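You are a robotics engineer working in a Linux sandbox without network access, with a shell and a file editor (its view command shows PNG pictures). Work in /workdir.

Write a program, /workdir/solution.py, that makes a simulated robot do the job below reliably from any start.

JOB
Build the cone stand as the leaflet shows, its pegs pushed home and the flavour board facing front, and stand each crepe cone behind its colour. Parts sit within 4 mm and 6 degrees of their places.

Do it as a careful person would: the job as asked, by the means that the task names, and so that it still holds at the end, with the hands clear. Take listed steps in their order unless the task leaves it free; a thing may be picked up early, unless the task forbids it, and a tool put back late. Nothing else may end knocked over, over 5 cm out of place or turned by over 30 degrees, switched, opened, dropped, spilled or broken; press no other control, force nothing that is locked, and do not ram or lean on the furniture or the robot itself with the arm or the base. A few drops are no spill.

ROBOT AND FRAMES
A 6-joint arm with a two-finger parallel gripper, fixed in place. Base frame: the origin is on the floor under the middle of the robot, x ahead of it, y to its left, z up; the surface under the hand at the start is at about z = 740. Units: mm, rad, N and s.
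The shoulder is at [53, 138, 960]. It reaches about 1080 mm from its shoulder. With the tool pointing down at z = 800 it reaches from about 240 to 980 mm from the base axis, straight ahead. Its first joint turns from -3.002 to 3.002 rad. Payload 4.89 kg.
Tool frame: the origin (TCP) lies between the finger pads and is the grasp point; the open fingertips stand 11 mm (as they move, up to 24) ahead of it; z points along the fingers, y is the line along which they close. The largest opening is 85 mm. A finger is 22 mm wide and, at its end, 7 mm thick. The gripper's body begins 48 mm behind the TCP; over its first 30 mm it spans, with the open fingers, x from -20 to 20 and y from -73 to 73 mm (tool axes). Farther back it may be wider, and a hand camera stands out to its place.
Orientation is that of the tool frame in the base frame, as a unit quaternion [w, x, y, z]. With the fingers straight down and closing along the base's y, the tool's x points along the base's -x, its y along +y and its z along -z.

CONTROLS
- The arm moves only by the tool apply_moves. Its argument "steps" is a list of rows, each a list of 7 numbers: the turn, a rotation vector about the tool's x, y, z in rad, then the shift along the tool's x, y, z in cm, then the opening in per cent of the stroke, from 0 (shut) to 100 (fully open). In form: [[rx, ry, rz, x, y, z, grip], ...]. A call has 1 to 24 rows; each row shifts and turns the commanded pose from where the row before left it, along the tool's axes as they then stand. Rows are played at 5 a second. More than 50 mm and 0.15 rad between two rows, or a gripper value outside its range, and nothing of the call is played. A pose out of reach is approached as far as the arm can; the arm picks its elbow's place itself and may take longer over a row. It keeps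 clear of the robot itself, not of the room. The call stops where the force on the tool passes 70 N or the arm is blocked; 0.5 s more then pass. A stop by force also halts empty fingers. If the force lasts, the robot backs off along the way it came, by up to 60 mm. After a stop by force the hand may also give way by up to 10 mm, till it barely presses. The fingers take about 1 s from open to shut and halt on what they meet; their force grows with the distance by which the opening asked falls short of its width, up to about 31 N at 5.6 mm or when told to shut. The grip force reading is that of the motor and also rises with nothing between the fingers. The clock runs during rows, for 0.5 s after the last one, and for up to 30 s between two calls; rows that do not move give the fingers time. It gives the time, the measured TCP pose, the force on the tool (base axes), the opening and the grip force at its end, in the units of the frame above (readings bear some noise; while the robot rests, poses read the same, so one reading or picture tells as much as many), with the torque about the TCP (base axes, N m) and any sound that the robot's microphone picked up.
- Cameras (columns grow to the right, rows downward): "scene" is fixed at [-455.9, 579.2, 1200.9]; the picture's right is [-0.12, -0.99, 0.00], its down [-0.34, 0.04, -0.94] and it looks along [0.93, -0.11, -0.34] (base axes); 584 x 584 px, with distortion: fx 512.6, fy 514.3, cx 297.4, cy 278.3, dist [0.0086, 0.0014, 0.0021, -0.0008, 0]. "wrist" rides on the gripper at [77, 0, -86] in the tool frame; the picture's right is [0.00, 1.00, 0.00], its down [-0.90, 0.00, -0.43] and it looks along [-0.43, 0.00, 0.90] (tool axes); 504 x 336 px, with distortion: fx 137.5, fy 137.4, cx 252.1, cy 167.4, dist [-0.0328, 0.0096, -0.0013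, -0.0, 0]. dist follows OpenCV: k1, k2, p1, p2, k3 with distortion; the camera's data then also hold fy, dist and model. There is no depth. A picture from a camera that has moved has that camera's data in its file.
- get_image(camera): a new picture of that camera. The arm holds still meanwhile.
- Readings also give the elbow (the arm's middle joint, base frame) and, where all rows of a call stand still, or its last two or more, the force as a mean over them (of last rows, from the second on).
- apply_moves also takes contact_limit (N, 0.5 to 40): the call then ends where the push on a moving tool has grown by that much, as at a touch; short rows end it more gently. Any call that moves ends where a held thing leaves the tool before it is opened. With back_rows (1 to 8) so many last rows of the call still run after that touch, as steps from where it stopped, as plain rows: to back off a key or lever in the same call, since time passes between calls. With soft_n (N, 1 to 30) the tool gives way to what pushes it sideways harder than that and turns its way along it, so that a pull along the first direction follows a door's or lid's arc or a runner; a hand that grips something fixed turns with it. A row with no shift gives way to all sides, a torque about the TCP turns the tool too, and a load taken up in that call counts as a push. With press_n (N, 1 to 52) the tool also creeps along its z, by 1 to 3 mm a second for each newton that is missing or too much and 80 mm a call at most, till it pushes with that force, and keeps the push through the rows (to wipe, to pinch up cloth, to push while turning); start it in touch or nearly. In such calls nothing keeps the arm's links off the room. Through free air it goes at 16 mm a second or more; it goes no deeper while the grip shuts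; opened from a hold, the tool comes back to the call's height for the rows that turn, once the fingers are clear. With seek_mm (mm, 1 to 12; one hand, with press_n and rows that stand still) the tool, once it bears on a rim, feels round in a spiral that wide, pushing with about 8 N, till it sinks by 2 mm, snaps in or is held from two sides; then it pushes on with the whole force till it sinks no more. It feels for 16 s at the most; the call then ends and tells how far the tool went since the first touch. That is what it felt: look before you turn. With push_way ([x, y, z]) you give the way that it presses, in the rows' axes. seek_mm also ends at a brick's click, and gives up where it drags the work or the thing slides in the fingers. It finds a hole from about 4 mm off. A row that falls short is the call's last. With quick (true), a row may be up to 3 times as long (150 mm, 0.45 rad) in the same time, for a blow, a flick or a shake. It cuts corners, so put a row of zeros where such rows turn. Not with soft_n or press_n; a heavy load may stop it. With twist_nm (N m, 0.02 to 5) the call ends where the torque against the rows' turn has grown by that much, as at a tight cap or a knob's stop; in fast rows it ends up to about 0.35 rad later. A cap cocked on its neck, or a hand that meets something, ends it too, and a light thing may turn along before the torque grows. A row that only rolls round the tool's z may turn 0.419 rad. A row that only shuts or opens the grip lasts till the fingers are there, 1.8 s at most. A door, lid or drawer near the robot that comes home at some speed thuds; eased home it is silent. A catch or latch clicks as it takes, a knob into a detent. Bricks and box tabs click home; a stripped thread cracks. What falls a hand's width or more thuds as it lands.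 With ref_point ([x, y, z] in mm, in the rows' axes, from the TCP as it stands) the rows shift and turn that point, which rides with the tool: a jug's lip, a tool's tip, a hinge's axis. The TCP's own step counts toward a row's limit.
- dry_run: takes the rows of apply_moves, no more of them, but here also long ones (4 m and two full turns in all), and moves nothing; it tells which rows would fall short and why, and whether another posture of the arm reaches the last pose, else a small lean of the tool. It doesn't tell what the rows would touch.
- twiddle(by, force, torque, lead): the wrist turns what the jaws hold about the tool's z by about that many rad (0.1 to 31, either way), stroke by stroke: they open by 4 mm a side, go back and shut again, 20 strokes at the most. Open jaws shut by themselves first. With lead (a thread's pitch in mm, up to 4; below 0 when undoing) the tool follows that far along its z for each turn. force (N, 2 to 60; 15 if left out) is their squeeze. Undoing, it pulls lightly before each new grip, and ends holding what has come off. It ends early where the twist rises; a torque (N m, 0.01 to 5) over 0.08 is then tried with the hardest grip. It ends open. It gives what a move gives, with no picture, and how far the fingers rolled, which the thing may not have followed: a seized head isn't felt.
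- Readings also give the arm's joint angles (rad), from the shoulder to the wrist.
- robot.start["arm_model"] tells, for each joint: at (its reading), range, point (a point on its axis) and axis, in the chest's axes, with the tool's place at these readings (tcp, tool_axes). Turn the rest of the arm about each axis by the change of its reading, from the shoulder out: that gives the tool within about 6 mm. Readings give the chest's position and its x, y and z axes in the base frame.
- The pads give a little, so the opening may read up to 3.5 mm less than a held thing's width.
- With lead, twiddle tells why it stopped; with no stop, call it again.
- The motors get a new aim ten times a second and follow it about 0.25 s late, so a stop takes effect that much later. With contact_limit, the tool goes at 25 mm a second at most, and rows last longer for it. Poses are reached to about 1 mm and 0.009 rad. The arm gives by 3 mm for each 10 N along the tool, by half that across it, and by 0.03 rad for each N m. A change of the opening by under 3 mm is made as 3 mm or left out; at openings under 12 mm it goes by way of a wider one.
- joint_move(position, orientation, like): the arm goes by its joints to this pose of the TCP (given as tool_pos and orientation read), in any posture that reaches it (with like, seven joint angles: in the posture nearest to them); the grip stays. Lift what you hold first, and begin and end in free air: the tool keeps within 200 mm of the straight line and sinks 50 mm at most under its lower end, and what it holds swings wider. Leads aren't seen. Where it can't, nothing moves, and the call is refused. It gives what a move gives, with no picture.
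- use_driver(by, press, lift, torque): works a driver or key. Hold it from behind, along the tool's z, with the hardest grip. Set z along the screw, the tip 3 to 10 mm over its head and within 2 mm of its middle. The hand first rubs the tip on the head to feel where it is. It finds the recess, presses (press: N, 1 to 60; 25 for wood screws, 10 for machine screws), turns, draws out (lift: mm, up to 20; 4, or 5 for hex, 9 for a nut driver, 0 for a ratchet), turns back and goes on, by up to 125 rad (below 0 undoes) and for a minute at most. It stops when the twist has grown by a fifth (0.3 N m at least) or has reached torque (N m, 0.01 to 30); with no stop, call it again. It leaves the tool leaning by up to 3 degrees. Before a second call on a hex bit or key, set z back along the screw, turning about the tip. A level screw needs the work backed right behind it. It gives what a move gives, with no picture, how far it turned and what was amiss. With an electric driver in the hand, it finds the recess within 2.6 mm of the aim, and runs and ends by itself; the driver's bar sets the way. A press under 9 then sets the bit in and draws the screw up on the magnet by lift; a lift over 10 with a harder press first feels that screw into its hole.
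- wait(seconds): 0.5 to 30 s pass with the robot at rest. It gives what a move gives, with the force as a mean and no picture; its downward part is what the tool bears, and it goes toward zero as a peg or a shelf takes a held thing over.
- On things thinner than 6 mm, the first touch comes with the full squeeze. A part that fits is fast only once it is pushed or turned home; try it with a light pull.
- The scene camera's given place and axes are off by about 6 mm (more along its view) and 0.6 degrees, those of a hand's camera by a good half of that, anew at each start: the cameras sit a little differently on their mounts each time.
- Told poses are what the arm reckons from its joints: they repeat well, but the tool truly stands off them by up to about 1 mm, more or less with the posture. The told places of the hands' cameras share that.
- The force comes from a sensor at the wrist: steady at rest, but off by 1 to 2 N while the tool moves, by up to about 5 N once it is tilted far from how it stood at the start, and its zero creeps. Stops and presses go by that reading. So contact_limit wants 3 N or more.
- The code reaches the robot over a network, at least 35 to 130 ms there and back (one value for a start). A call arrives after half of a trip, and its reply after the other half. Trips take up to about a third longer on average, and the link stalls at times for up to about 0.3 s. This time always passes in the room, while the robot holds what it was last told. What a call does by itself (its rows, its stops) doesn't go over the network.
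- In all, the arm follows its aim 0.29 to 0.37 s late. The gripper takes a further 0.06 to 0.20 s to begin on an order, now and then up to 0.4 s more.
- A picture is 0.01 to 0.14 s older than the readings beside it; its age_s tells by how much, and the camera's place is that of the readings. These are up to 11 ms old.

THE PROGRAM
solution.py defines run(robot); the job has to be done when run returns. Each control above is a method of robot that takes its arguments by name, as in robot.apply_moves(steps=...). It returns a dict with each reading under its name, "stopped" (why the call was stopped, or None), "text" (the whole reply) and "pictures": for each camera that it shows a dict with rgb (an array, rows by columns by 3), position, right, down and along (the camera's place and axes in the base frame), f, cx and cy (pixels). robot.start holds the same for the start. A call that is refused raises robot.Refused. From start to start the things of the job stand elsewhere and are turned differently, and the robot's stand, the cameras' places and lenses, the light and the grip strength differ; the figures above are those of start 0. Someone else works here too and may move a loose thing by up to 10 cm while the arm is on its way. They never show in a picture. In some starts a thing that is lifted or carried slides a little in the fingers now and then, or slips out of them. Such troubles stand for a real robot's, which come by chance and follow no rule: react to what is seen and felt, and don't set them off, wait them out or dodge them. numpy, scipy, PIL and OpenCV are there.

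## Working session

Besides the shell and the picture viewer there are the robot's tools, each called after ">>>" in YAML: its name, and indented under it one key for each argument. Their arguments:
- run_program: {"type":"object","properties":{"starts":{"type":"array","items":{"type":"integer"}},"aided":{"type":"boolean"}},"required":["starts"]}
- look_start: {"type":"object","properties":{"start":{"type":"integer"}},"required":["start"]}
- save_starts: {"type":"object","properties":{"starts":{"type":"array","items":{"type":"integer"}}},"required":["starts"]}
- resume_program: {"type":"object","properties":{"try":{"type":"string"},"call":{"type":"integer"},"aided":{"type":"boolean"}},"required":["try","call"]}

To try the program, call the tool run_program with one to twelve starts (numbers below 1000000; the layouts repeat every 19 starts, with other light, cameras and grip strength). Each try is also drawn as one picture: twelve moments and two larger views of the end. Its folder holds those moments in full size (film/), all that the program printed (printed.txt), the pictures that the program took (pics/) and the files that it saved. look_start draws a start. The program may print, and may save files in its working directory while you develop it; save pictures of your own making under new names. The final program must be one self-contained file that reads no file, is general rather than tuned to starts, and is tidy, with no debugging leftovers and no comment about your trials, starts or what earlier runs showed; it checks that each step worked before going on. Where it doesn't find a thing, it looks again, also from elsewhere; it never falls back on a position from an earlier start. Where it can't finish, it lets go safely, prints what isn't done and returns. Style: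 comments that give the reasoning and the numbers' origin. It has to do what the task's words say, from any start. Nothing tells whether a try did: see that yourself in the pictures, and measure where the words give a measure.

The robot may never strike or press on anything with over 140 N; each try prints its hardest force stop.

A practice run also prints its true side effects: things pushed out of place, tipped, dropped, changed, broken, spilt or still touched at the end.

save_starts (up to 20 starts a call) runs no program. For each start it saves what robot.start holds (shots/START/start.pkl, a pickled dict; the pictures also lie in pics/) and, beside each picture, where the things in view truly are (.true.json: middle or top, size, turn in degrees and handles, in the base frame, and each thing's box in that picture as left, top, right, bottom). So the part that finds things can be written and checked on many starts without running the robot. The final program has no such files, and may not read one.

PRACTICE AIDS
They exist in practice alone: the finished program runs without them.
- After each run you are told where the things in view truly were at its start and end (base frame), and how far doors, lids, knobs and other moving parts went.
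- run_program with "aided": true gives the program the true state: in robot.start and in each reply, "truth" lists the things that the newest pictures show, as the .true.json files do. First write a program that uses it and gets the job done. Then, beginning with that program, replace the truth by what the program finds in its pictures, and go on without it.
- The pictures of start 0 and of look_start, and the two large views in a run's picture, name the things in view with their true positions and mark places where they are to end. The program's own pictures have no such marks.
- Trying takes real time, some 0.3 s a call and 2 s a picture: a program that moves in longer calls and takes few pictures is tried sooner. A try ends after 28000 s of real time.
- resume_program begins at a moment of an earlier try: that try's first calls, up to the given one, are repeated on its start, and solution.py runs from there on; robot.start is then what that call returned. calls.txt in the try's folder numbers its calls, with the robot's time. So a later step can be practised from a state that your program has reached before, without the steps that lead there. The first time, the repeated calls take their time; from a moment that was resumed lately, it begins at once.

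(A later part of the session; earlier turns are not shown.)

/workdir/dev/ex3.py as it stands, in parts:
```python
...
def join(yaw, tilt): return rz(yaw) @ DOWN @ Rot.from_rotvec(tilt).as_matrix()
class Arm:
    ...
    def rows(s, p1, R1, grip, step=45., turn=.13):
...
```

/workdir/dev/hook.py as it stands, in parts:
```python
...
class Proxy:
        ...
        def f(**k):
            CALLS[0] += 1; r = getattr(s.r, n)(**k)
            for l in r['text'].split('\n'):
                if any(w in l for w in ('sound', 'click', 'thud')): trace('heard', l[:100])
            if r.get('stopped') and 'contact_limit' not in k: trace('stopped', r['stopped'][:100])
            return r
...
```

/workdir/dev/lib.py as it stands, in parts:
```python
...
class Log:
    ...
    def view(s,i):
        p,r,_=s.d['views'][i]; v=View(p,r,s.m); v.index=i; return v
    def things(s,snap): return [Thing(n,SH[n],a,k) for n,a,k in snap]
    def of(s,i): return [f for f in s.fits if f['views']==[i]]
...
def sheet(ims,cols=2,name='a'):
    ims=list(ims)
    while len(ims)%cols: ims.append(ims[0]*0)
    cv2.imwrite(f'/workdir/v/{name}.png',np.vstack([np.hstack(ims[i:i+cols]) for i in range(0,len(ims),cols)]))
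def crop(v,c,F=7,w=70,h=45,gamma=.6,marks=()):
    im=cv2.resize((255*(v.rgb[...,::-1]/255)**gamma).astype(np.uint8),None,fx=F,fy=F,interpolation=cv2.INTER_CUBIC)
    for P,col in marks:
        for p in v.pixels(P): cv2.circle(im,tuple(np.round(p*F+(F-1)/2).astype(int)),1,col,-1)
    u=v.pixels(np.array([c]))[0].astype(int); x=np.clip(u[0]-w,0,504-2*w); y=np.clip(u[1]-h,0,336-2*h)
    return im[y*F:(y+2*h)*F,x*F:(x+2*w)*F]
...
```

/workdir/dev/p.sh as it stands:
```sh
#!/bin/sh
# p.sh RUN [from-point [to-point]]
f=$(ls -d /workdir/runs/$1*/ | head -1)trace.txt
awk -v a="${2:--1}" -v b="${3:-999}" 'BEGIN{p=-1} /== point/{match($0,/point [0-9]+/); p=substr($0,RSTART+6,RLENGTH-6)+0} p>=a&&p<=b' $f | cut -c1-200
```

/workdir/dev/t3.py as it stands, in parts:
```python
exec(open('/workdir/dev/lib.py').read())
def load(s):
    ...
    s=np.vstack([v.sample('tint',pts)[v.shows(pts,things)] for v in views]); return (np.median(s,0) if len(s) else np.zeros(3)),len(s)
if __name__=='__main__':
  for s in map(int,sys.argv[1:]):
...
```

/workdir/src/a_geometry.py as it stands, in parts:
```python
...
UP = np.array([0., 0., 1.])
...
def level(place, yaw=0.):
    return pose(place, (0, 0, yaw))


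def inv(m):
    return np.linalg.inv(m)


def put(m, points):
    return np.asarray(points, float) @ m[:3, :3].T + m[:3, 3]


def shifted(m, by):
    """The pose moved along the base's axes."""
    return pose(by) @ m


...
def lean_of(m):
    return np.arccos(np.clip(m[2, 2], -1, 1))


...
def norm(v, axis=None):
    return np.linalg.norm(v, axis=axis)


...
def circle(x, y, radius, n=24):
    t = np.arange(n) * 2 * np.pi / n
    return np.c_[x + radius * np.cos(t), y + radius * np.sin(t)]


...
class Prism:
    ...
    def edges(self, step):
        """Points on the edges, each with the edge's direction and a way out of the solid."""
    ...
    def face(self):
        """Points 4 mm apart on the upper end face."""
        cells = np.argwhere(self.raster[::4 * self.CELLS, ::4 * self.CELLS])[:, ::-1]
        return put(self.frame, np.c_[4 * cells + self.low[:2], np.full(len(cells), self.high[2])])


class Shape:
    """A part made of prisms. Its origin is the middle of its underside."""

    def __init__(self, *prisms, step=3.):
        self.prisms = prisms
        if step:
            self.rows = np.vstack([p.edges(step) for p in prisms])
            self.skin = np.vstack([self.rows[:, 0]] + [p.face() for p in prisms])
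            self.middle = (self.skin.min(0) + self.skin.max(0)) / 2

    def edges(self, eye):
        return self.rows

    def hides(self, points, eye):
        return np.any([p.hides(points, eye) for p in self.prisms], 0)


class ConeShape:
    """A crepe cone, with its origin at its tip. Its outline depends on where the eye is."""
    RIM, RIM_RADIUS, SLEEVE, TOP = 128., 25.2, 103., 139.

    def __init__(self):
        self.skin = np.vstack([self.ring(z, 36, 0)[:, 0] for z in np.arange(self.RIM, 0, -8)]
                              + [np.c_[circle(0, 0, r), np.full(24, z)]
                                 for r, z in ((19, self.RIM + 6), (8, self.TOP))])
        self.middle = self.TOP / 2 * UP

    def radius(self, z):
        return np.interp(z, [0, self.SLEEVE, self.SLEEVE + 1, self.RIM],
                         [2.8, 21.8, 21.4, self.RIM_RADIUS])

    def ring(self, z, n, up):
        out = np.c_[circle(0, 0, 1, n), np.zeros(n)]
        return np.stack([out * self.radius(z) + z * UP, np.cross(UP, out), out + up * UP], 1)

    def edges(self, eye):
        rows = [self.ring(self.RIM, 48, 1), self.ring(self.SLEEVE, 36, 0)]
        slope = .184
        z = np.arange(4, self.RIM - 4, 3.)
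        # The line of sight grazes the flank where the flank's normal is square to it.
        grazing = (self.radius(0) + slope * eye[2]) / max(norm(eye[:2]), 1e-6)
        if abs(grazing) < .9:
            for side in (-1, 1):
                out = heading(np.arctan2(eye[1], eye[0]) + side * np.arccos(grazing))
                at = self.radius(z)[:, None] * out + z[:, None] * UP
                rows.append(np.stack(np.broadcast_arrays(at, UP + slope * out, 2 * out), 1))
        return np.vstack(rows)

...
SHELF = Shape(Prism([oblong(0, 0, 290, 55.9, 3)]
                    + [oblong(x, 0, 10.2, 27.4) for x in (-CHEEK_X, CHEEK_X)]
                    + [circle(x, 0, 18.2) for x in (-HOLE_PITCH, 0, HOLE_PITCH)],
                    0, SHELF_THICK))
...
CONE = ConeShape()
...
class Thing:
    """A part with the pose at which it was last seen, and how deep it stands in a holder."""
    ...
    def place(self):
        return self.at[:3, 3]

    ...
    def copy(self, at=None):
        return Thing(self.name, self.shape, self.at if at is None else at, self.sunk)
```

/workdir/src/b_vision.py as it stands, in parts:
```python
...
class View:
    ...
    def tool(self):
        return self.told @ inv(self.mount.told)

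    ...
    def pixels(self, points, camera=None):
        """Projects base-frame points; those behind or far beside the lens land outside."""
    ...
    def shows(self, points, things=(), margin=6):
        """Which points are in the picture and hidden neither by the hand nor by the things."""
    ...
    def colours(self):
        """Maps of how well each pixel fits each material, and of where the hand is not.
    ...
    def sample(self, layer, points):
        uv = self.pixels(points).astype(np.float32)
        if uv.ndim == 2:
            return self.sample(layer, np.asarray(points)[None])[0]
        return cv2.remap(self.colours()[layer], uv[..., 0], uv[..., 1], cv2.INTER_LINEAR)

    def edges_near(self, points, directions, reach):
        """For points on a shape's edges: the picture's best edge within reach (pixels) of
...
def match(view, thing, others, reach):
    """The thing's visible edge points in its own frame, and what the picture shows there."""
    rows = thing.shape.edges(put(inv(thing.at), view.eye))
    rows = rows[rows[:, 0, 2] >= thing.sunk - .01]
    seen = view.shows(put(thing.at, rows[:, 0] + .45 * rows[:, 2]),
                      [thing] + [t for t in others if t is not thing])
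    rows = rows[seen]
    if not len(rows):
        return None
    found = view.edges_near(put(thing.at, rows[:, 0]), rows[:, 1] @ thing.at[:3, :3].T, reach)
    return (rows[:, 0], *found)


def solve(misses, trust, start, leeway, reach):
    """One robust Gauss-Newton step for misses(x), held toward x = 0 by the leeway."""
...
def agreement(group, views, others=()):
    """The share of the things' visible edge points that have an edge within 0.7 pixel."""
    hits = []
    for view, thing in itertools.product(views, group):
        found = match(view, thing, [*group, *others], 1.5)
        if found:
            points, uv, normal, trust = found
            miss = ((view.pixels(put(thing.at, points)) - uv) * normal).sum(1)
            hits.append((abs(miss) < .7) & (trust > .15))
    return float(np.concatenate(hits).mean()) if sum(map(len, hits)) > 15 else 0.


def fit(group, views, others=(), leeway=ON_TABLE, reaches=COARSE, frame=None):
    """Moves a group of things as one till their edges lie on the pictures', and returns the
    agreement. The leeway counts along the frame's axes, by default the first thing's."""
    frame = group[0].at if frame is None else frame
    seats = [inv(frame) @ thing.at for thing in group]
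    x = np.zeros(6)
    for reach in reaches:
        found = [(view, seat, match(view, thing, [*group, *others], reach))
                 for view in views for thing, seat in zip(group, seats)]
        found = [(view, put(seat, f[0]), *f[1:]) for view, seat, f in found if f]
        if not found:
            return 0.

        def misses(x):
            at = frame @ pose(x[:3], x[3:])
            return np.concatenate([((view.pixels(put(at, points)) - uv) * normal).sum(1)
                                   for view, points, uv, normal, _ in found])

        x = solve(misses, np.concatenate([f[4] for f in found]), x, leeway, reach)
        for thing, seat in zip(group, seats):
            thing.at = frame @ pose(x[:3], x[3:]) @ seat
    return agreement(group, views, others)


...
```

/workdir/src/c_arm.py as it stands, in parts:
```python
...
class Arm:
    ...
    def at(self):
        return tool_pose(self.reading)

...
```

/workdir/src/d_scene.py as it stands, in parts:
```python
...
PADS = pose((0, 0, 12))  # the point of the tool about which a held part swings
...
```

View /workdir/v/a.png

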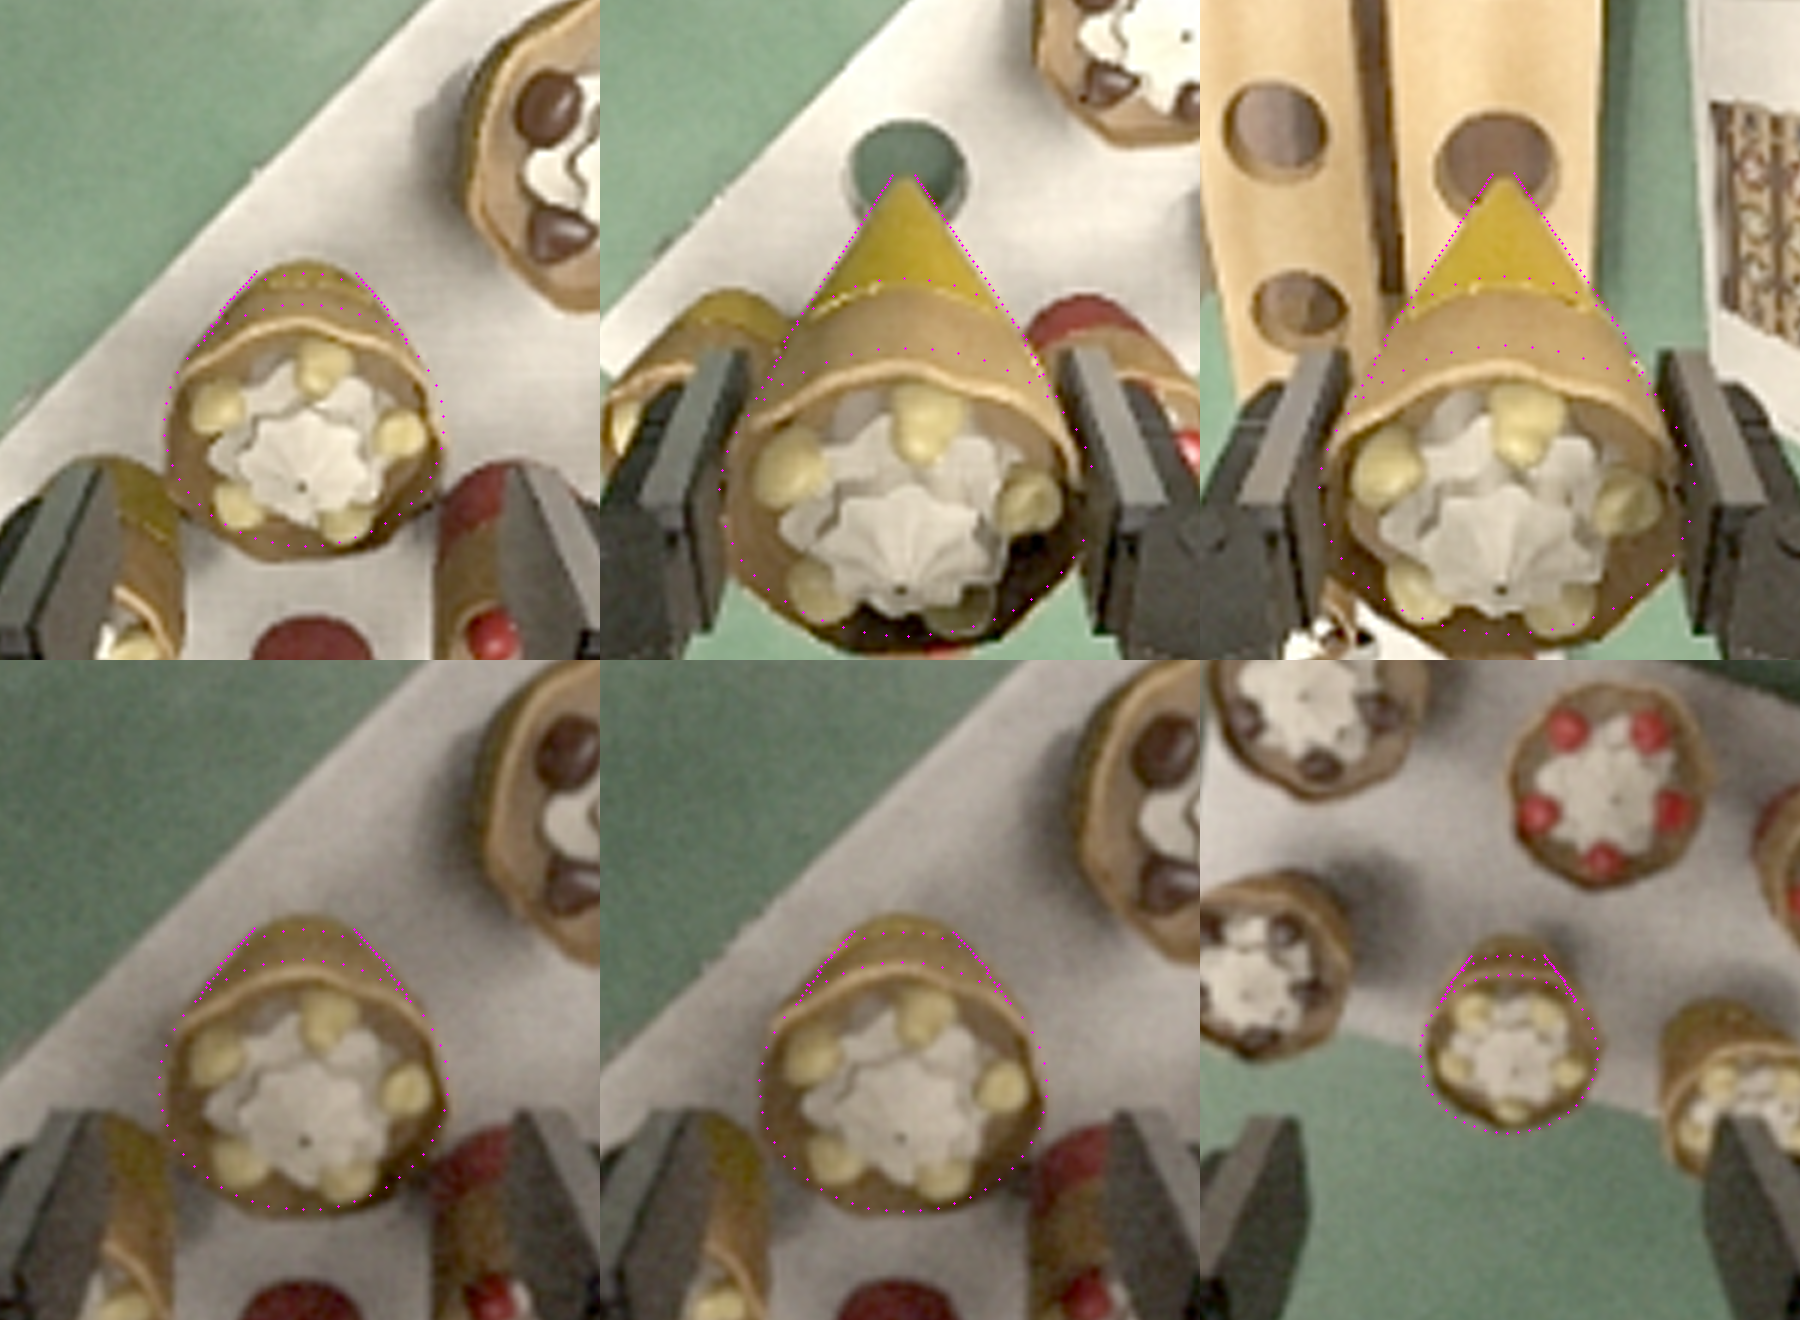

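```bash
cd /workdir; python3 - <<'E'
exec(open('/workdir/dev/lib.py').read())
from scipy.optimize import least_squares
sets=[]
for run,groups,hand in (('014_start8',[(90,91,92,93)],(96,97,98,100,101)),('014_start6',[(81,82,83,84),(87,88,89,90)],())):
    L=Log(run)
    for g in groups:
        V=[L.view(i) for i in g]; C=[Thing('cone',CONE,level((*t['centre'][:2],744.5)),70) for t in L.d['views'][g[0]][2] if 'crepe' in t['name']]
        for c in C: fit([c],V,C,reaches=(4,3,3)); sets.append((c,V,C,(1,1,0,0,0,0)))
    for i in hand:
        v=L.view(i); T=min(L.d['views'][i][2],key=lambda t:norm(np.array(t['centre'])-v.tool[:3,3])); f=max([x for x in L.of(i) if x['end'][0][0]=='cone'],key=lambda x:x['q'])
        t=L.things(f['end'])[0]; t.at=shifted(t.at,(v.tool[2,3]-123.8-t.place[2])*UP); sets.append((t,[v],[],(1,1,0,1,1,0)))
P=np.array([128,25.2,103,21.8,21.4,2.8])
def setp(p):
    CONE.RIM,CONE.RIM_RADIUS,CONE.SLEEVE=p[:3]; CONE.radius=lambda z:np.interp(z,[0,p[2],p[2]+1,p[0]],[p[5],p[3],p[4],p[1]])
for it in range(6):
    setp(P); J=[];R=[]
    for t,V,O,lw in sets:
        fit([t],V,O,np.array(lw)*(3,3,3,.03,.03,0),(4,4))
        for v in V:
            eye=put(inv(t.at),v.eye); setp(P); rows=CONE.edges(eye); keep=(rows[:,0,2]>=t.sunk)&v.shows(put(t.at,rows[:,0]+.45*rows[:,2]),[t]+[o for o in O if o is not t])
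            if keep.sum()<3: continue
            uv,n,tr=v.edges_near(put(t.at,rows[keep,0]),rows[keep,1]@t.at[:3,:3].T,4.5 if not O else 3)
            def res(p):
                setp(p); r=CONE.edges(eye)
                return ((v.pixels(put(t.at,r[keep,0]))-uv)*n).sum(1) if len(r)==len(keep) else None
            r0=res(P); js=[res(P+.01*e) for e in np.eye(6)]
            if any(j is None for j in js): continue
            w=np.sqrt(tr/(1+(r0/1.5)**2)); J.append((np.array(js)-r0).T/.01*w[:,None]); R.append(r0*w); setp(P)
    J=np.vstack(J);R=np.concatenate(R); P=P-np.linalg.solve(J.T@J+np.eye(6),J.T@R); print(P,R.std())
E
```

```text
[127.61  25.18 103.05  21.73  21.4    2.8 ] 0.541484232059853
[128.05  25.12 103.02  22.34  22.09   2.36] 0.644396405241496
[128.39  25.12 103.22  22.85  22.74   2.04] 0.602959479390093
[128.57  25.13 103.49  23.23  23.27   1.9 ] 0.5739208212700493
[128.7   25.15 103.7   23.48  23.66   1.93] 0.555383109093873
[128.83  25.15 103.81  23.65  23.9    1.99] 0.5437318003144825
```

```bash
cd /workdir; python3 - <<'E'
p='/workdir/src/a_geometry.py'; s=open(p).read()
s=s.replace('''    RIM, RIM_RADIUS, SLEEVE, TOP = 128., 25.2, 103., 139.
''','''    RIM, SLEEVE, TOP = 129., 104., 139.
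    rough = 2.  # its rim waves by 2 mm, so edges are matched twice as loosely
''')
s=s.replace('''        return np.interp(z, [0, self.SLEEVE, self.SLEEVE + 1, self.RIM],
                         [2.8, 21.8, 21.4, self.RIM_RADIUS])''','''        return np.interp(z, [0, self.SLEEVE, self.RIM], [2, 23.8, 25.2])''')
s=s.replace("slope = .184","slope = .21")
s=s.replace('''    """A part made of prisms. Its origin is the middle of its underside."""
''','''    """A part made of prisms. Its origin is the middle of its underside."""
    rough = 1.
''')
open(p,'w').write(s)
p='/workdir/src/b_vision.py'; s=open(p).read()
s=s.replace('''    found = view.edges_near(put(thing.at, rows[:, 0]), rows[:, 1] @ thing.at[:3, :3].T, reach)
''','''    found = view.edges_near(put(thing.at, rows[:, 0]), rows[:, 1] @ thing.at[:3, :3].T,
                            max(reach, 1.5 * thing.shape.rough))
''')
s=s.replace("hits.append((abs(miss) < .7) & (trust > .15))","hits.append((abs(miss) < .7 * thing.shape.rough) & (trust > .15))")
s=s.replace("x = solve(misses, np.concatenate([f[4] for f in found]), x, leeway, reach)","x = solve(misses, np.concatenate([f[4] for f in found]), x, leeway,\n                  reach * group[0].shape.rough)")
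open(p,'w').write(s)
E
python3 - <<'E'
import sys; sys.argv=['x']
exec(open('/workdir/dev/t3.py').read().replace("if __name__=='__main__':","if 0:"))
top=np.vstack([np.c_[circle(0,0,r,36),np.full(36,130)] for r in (13,16,19)])
def feats(V,C,names):
    out=[]
    for c,n in zip(C,names):
        pts=put(c.at,top); s=np.vstack([v.sample('tint',pts)[v.shows(pts,[o for o in C if o is not c])] for v in V])
        out.append('%s %.2f %.2f (%.2f)'%(n[:3],np.percentile(s[:,0],90),np.percentile(s[:,1],10),agreement([c],V,C)))
    print(' | '.join(sorted(out)))
for run,g in (('014_start8',(90,91,92,93)),('014_start6',(81,82,83,84))):
    L=Log(run); V=[L.view(i) for i in g]; T=[t for t in L.d['views'][g[0]][2] if 'crepe' in t['name']]; C=[Thing('cone',CONE,level((*t['centre'][:2],744.5)),70) for t in T]
    for c in C: fit([c],V,C)
    feats(V,C,[t['name'] for t in T])
for i in (85,86,91,92):
    v=L.view(i); c=min(C,key=lambda c:norm(c.place-v.tool[:3,3])); p=c.place.copy(); print(i,fit([c],[v],C),c.place-p)
L=Log('014_start8')
for i in (96,98,99,102):
    v=L.view(i); f=max([x for x in L.of(i) if x['end'][0][0]=='cone'],key=lambda x:x['q']); t=L.things(f['end'])[0]
    print(i,fit([t],[v],[],(4,.4,4,.05,.04,.05),(3,2,1.5,1.5),v.tool@PADS),(inv(v.tool)@t.at)[:3,3],lean_of(t.at))
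for s in (0,3,5,7,9):
    V,Cv,pl,tr=load(s); T=[t for t in tr if 'crepe' in t['name']]; C=[Thing('cone',CONE,level((*t['centre'][:2],744.5)),70) for t in T]
    for c in C: fit([c],V,C)
    feats(V,C,[t['name'] for t in T])
E
```

```text
bro 0.60 -0.20 (0.97) | bro 0.63 -0.27 (0.97) | red 1.37 -0.14 (0.96) | red 1.37 -0.20 (0.98) | yel 0.47 -0.32 (0.93) | yel 0.52 -0.33 (0.99)
bro 0.61 -0.27 (0.91) | bro 0.62 -0.22 (0.90) | red 1.29 -0.14 (0.88) | red 1.43 -0.21 (0.94) | yel 0.47 -0.30 (0.86) | yel 0.51 -0.33 (0.90)
85 0.9365079365079365 [0.24 0.63 0.  ]
86 0.8910891089108911 [0.04 0.62 0.  ]
91 0.9047619047619048 [-0.03 -0.42  0.  ]
92 0.9504950495049505 [0.19 0.52 0.  ]
96 0.9714285714285714 [ -2.03  -0.28 122.82] 0.014300549346389394
98 0.9428571428571428 [ -1.72  -0.44 122.47] 0.014130683034183382
99 0.841726618705036 [ -3.33  -0.29 122.37] 0.011049789000258348
102 0.8357142857142857 [ -0.81  -0.65 122.04] 0.0059525435351168825
bro 0.47 -0.18 (0.98) | bro 0.50 -0.20 (0.98) | red 0.81 -0.11 (0.91) | red 0.82 -0.10 (0.95) | yel 0.42 -0.20 (0.92) | yel 0.43 -0.22 (0.91)
bro 0.46 -0.10 (0.87) | bro 0.50 -0.12 (0.93) | red 0.83 -0.06 (0.88) | red 0.86 -0.08 (0.90) | yel 0.38 -0.13 (0.89) | yel 0.39 -0.13 (0.81)
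bro 0.47 -0.10 (0.84) | bro 0.49 -0.10 (0.88) | red 0.68 -0.05 (0.81) | red 0.72 -0.05 (0.81) | yel 0.41 -0.14 (0.80) | yel 0.41 -0.14 (0.83)
bro 0.52 -0.16 (0.94) | bro 0.56 -0.16 (0.97) | red 0.91 -0.10 (0.93) | red 0.97 -0.10 (0.93) | yel 0.40 -0.16 (0.89) | yel 0.42 -0.18 (0.95)
bro 0.49 -0.17 (0.97) | bro 0.50 -0.15 (0.97) | red 0.87 -0.10 (0.93) | red 0.90 -0.11 (0.95) | yel 0.41 -0.19 (0.92) | yel 0.41 -0.19 (0.94)
```

```bash
cd /workdir; python3 - <<'E'
import sys; sys.argv=['x']
exec(open('/workdir/dev/t3.py').read().replace("if __name__=='__main__':","if 0:"))
top=np.vstack([np.c_[circle(0,0,r,36),np.full(36,130)] for r in (13,16,19)])
sleeve=np.vstack([CONE.ring(z,36,0)[:,0]*(1.03,1.03,1) for z in (78,86,94)])
def feats(V,C,names):
    out=[]
    for c,n in zip(C,names):
        pts=put(c.at,top); s=np.vstack([v.sample('tint',pts)[v.shows(pts,[o for o in C if o is not c])] for v in V])
        pts=put(c.at,sleeve); q=np.vstack([v.sample('tint',pts)[v.shows(pts,C)] for v in V])
        out.append('%s L%.2f sR%.2f sB%.2f'%(n[:3],np.percentile(s[:,2],20),np.percentile(q[:,0],75),np.percentile(q[:,1],25)))
    print(' | '.join(sorted(out)))
for run,g in (('014_start8',(90,91,92,93)),('014_start6',(81,82,83,84))):
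    L=Log(run); V=[L.view(i) for i in g]; T=[t for t in L.d['views'][g[0]][2] if 'crepe' in t['name']]; C=[Thing('cone',CONE,level((*t['centre'][:2],744.5)),70) for t in T]
    for c in C: fit([c],V,C)
    feats(V,C,[t['name'] for t in T])
for s in (0,1,3,4,5,7):
    V,Cv,pl,tr=load(s); T=[t for t in tr if 'crepe' in t['name']]; C=[Thing('cone',CONE,level((*t['centre'][:2],744.5)),70) for t in T]
    for c in C: fit([c],V,C)
    feats(V,C,[t['name'] for t in T])
E
```

```text
bro L-0.93 sR0.51 sB-0.14 | bro L-0.94 sR0.44 sB-0.00 | red L-0.85 sR0.89 sB-0.04 | red L-0.90 sR0.84 sB-0.01 | yel L-0.26 sR0.42 sB-0.33 | yel L-0.39 sR0.50 sB-0.54
bro L-0.79 sR0.46 sB-0.03 | bro L-0.89 sR0.51 sB-0.12 | red L-0.78 sR0.78 sB-0.10 | red L-0.93 sR0.83 sB-0.04 | yel L-0.28 sR0.46 sB-0.27 | yel L-0.37 sR0.57 sB-0.62
bro L-0.49 sR0.49 sB-0.05 | bro L-0.56 sR0.47 sB-0.07 | red L-0.39 sR0.88 sB-0.02 | red L-0.41 sR0.82 sB-0.02 | yel L0.01 sR0.43 sB-0.40 | yel L0.04 sR0.40 sB-0.27
bro L-0.44 sR0.51 sB-0.03 | bro L-0.48 sR0.46 sB0.03 | red L-0.37 sR0.79 sB-0.01 | red L-0.37 sR0.85 sB-0.03 | yel L0.11 sR0.43 sB-0.34 | yel L0.16 sR0.43 sB-0.27
bro L-0.27 sR0.39 sB0.05 | bro L-0.37 sR0.41 sB0.05 | red L-0.24 sR0.54 sB0.04 | red L-0.32 sR0.50 sB0.07 | yel L0.16 sR0.39 sB-0.06 | yel L0.21 sR0.39 sB-0.05
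bro L-0.61 sR0.53 sB-0.05 | bro L-0.71 sR0.55 sB-0.06 | red L-0.53 sR0.74 sB-0.02 | red L-0.55 sR0.62 sB-0.01 | yel L0.08 sR0.46 sB-0.36 | yel L0.11 sR0.44 sB-0.32
bro L-0.21 sR0.48 sB0.01 | bro L-0.28 sR0.42 sB0.02 | red L-0.15 sR0.58 sB0.05 | red L-0.16 sR0.49 sB0.08 | yel L0.13 sR0.40 sB-0.11 | yel L0.17 sR0.41 sB-0.12
bro L-0.50 sR0.46 sB0.02 | bro L-0.56 sR0.45 sB-0.00 | red L-0.44 sR0.65 sB0.05 | red L-0.45 sR0.71 sB0.01 | yel L0.12 sR0.42 sB-0.24 | yel L0.13 sR0.40 sB-0.13
```

```bash
cd /workdir; for r in 014_start8 014_start6; do dev/p.sh $r 4 7 | grep -E 'point|height|pushed|pinched|pinch 0.000|pinch 3|TROUBLE|heard|sits|poke' | cut -c1-90 | paste -sd' ' | sed 's/== /\n/g'; done; dev/p.sh 014_start6 -1 -1 | cut -c1-100 | head -70; python3 - <<'E'
exec(open('/workdir/dev/lib.py').read())
L=Log('014_start8'); pl=L.d['points'][5]['job']['plinth'][1]['at']
ims=[]
for i in (54,55,56):
    v=L.view(i); ims.append(crop(v,put(pl,[125,-27,118]),F=6,w=50,h=50))
sheet(ims,3)
E
```

```text
point 4 peg call 174 t 295.90 poke False -9.70 [0.2 -0.3 0.9] [0.090 0.030 -0.030] height 4.08 poke False 0.90 [1.4 -1.9 -0.2] [0.060 -0.040 -0.020] pushed [15.3 -0.0 4.4] 15.29 pinch 3.06 28.10 0.000 [0.300 -0.200 0.300] None pinch 0.000 26.10 2.00 [-0.6 -1.8 -0.3] None pinched 26.10 25.70 31.10 [1.0 -1.4 0.3] None sits 0.93 [1.5 -0.3 -1.1] [-0.006 0.000 0.010] 
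point 5 peg call 221 t 366.20 poke False -11.70 [0.2 0.2 0.6] [-0.100 0.020 0.030] height 1.39 poke False 1.00 [-0.6 0.8 -0.3] [0.010 0.180 -0.020] pushed [-9.2 0.1 1.6] 9.22 pinch 3.07 28.10 0.100 [-0.7 -0.1 -0.3] None pinch 0.000 26.10 3.40 [0.0 0.6 -0.5] None pinched 26.10 26.10 30.60 [-0.7 0.9 0.0] None sits 0.84 [-0.6 0.9 0.1] [0.003 0.006 -0.016] 
point 6 peg call 265 t 434.60 poke False -6.90 [0.2 -0.6 0.6] [0.040 0.070 0.000] height 5.50 poke False -0.30 [1.3 -1.5 0.1] [-0.220 -0.090 0.000] pushed [8.6 -0.2 5.5] 8.58 pinch 0.000 26.10 3.10 [0.2 -1.3 -1.0] None pinched 25.70 25.70 30.90 [0.6 -1.4 -0.4] None sits 0.70 [0.221 -0.041 0.009] [-0.004 -0.015 -0.001] 
point 7 peg call 307 t 500.50 poke False -9.50 [0.4 -0.7 0.1] [0.020 0.000 0.010] height 2.91 poke False 0.40 [-1.0 0.5 -0.2] [0.000 -0.010 -0.020] pushed [-9.5 -0.3 3.4] 9.51 pinch 3.17 28.10 0.100 [0.000 0.100 -0.100] None pinch 0.000 26.10 2.60 [1.0 0.9 -0.3] None pinched 26.10 26.10 30.90 [-0.300 0.400 -0.100] None sits 0.98 [-0.7 1.2 0.6] [0.004 0.009 -0.014]

point 4 peg call 143 t 257.40 poke False -8.60 [-0.3 0.0 0.8] [0.010 0.000 0.010] height 2.88 poke True 0.10 [-0.1 -2.7 -0.4] [-0.050 -0.020 0.010] pushed [-0.7 0.6 3.3] -0.67 pinch 0.000 26.00 3.60 [0.4 -0.7 0.4] None pinch 0.000 26.00 2.80 [-0.6 -1.1 0.3] None pinched 25.50 25.50 37.10 [0.5 -0.7 0.2] None sits 0.62 [0.8 -1.0 -0.3] [-0.000 0.008 -0.001] 
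point 5 peg call 187 t 331.60 poke False -7.60 [-0.5 -0.1 1.0] [0.000 0.040 0.010] height 5.22 poke False 0.30 [-1.9 0.9 0.2] [0.050 0.130 -0.010] pushed [-13.2 -0.5 5.4] 13.20 pinch 3.30 27.90 0.20 [0.0 -0.4 0.6] None pinch 0.000 26.00 3.00 [-0.4 -0.2 -1.1] None pinched 25.50 25.50 36.80 [-0.8 0.0 0.1] None sits 0.76 [-0.8 1.3 -0.4] [0.003 0.008 0.007] 
point 6 peg call 235 t 407.90 poke False -11.90 [0.4 -0.6 0.1] [0.010 0.040 0.030] height 1.16 poke False 0.20 [1.9 -1.3 0.6] [-0.030 -0.040 0.000] pushed [16.1 0.2 1.6] 16.13 pinch 3.23 27.90 0.000 [-0.500 -0.400 0.200] None pinch 0.000 26.00 3.50 [0.8 0.2 0.9] None pinched 26.00 26.00 36.40 [1.1 -1.0 -0.2] None sits 0.63 [1.2 -0.3 0.2] [-0.007 0.004 0.003] 
point 7 peg call 287 t 489.20 poke False -5.30 [-0.5 -0.2 1.1] [0.000 0.020 -0.030] height 5.90 poke True -0.80 [-0.9 -0.4 0.2] [-0.040 -0.050 0.000] pushed [2.8 0.2 5.7] -2.84 pinch 0.000 26.00 3.60 [-0.400 -0.500 0.200] None pinch 0.000 26.00 3.60 [-0.500 -0.300 0.100] None pinched 26.00 26.00 36.90 [-0.9 -0.1 0.3] None sits 0.71 [-0.5 1.0 -0.9] [0.006 0.002 0.004]
#0 #1 #2 #3 #4 #5 #6 #7 #8 #9 #10 calibration (0.73 0.89)
discover shelf 0.82 0.90 [210.1 419.9 740.3]
discover shelf 0.81 0.89 [448.1 188.7 740.3]
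discover cheek 1.98 0.73 [218.1 607.6 744.3]
discover cheek 1.97 0.76 [259.8 570.3 744.3]
discover cheek 1.48 0.40 [237.8 629.6 744.3]
discover cheek 1.48 0.29 [207.1 460.4 744.3]
discover cheek 1.44 0.40 [201.4 589.9 744.3]
discover board 0.83 0.88 [242.3 766.3 744.3]
discover peg 1.28 0.77 [643.7 103.3 740.3]
discover peg 1.27 0.77 [576.2 170.8 740.3]
discover peg 1.05 0.88 [8.0 592.1 740.3]
discover peg 0.99 0.80 [119.1 605.7 740.3]
discover peg 0.93 0.55 [653.1 84.4 740.3]
discover peg 0.88 0.47 [567.4 190.2 740.3]
discover peg 0.77 0.48 [23.8 579.0 740.3]
discover cone 1.49 0.65 [733.9 174.9 745.3]
discover cone 1.47 0.70 [683.7 332.4 745.3]
discover cone 1.43 0.65 [629.7 279.8 745.3]
discover cone 1.42 0.71 [682.0 227.1 745.3]
discover cone 1.35 0.69 [787.1 228.8 745.3]
discover cone 1.31 0.76 [735.4 280.6 745.3]
discover cone 0.74 0.21 [245.6 597.3 745.3]
discover cone 0.68 0.21 [216.0 558.2 745.3]
```

View /workdir/v/a.png

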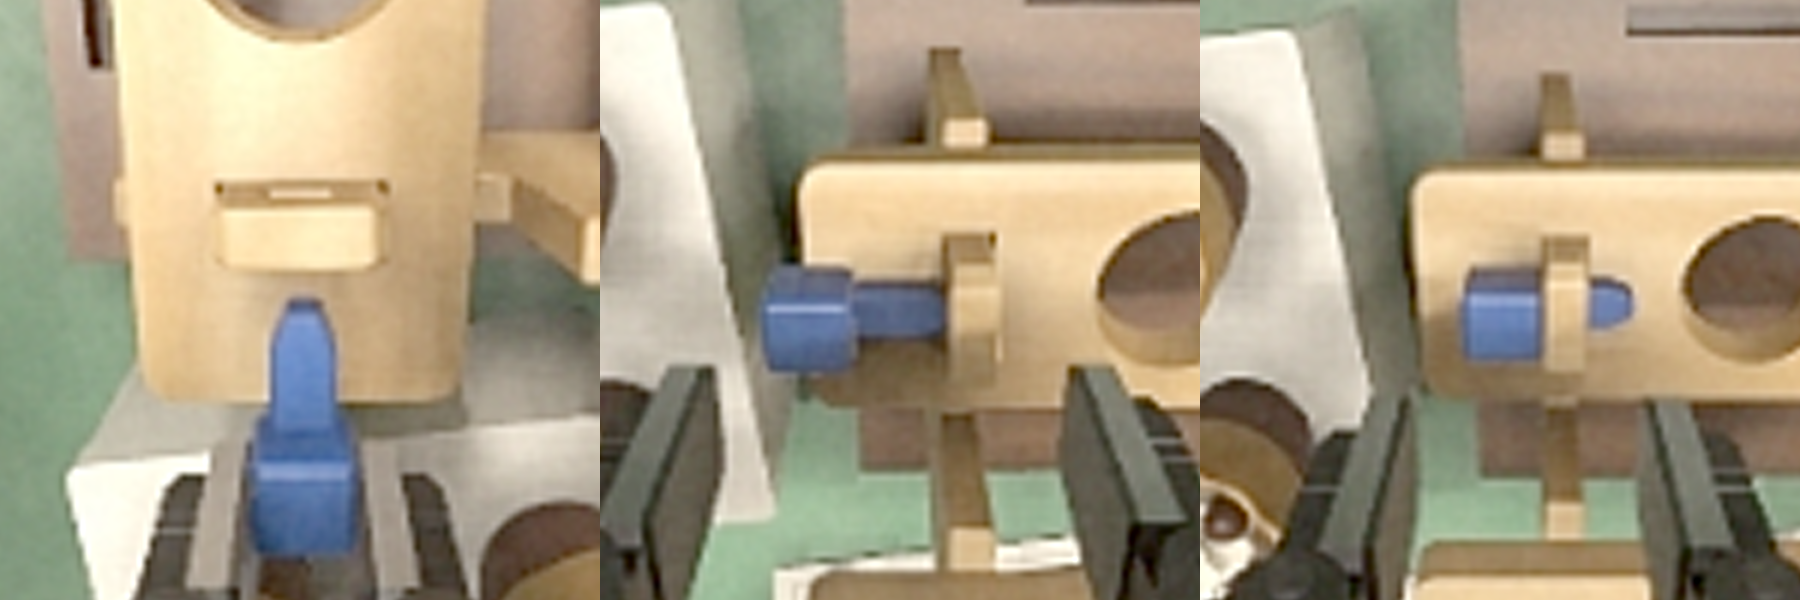

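```bash
cd /workdir; dev/p.sh 014_start8 -1 -1 | cut -c1-100 | grep -v cone | head -30; python3 - <<'E'
exec(open('/workdir/dev/lib.py').read())
L=Log('014_start8'); ims=[]
for i in (0,1):
    v=L.view(i); c=v.colours(); ims+=[v.rgb[...,::-1].astype(np.uint8),(255*np.dstack([c['white'],c['pale'],c['wood']])).astype(np.uint8)]
    for t in L.d['views'][i][2]:
        if 'shelf' in t['name']:
            at=level((*t['centre'][:2],740),np.radians(t['yaw'])); p=put(at,SHELF.prisms[0].face()); p=p[v.shows(p)]
            if len(p): print(np.percentile(v.sample('tint',p),[10,50,90],axis=0).round(2).tolist(), v.mount.green)
sheet(ims,2)
E
```

```text
#0 #1 #2 #3 #4 #5 #6 #7 #8 #9 #10 calibration (0.65 0.97)
discover cheek 1.68 0.58 [292.5 611.9 744.0]
discover cheek 1.67 0.59 [333.5 573.8 744.0]
discover board 0.60 0.83 [277.5 712.7 744.0]
discover peg 1.28 0.74 [688.8 12.4 740.0]
discover peg 1.23 0.75 [629.7 -2.4 740.0]
discover peg 0.96 0.70 [123.6 645.2 740.0]
discover peg 0.95 0.75 [96.5 557.2 740.0]
discover peg 0.94 0.59 [644.7 -17.1 740.0]
discover peg 0.93 0.52 [705.0 -1.2 740.0]
discover peg 0.83 0.53 [112.9 663.4 740.0]
#11 #12 #13 #14 #15 #16 #17 discover shelf 0.48 0.72 [482.4 133.8 740.0]
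#18 #19 #20 #21 #22 #23 #24 discover shelf 0.53 0.67 [482.2 134.0 740.0]
discover shelf 0.46 0.74 [239.7 363.2 740.0]
[[0.18, -0.09, 0.12], [0.19, -0.01, 0.41], [0.28, 0.08, 0.43]] [np.float32(-0.19077635), np.float32(-0.26630974), np.float32(5.121618)]
[[0.21, -0.1, 0.06], [0.23, -0.04, 0.35], [0.28, 0.03, 0.39]] [np.float32(-0.2090435), np.float32(-0.27462292), np.float32(5.1656547)]
[[0.23, -0.18, -0.05], [0.37, -0.11, 0.15], [0.44, -0.03, 0.29]] [np.float32(-0.2090435), np.float32(-0.27462292), np.float32(5.1656547)]
```

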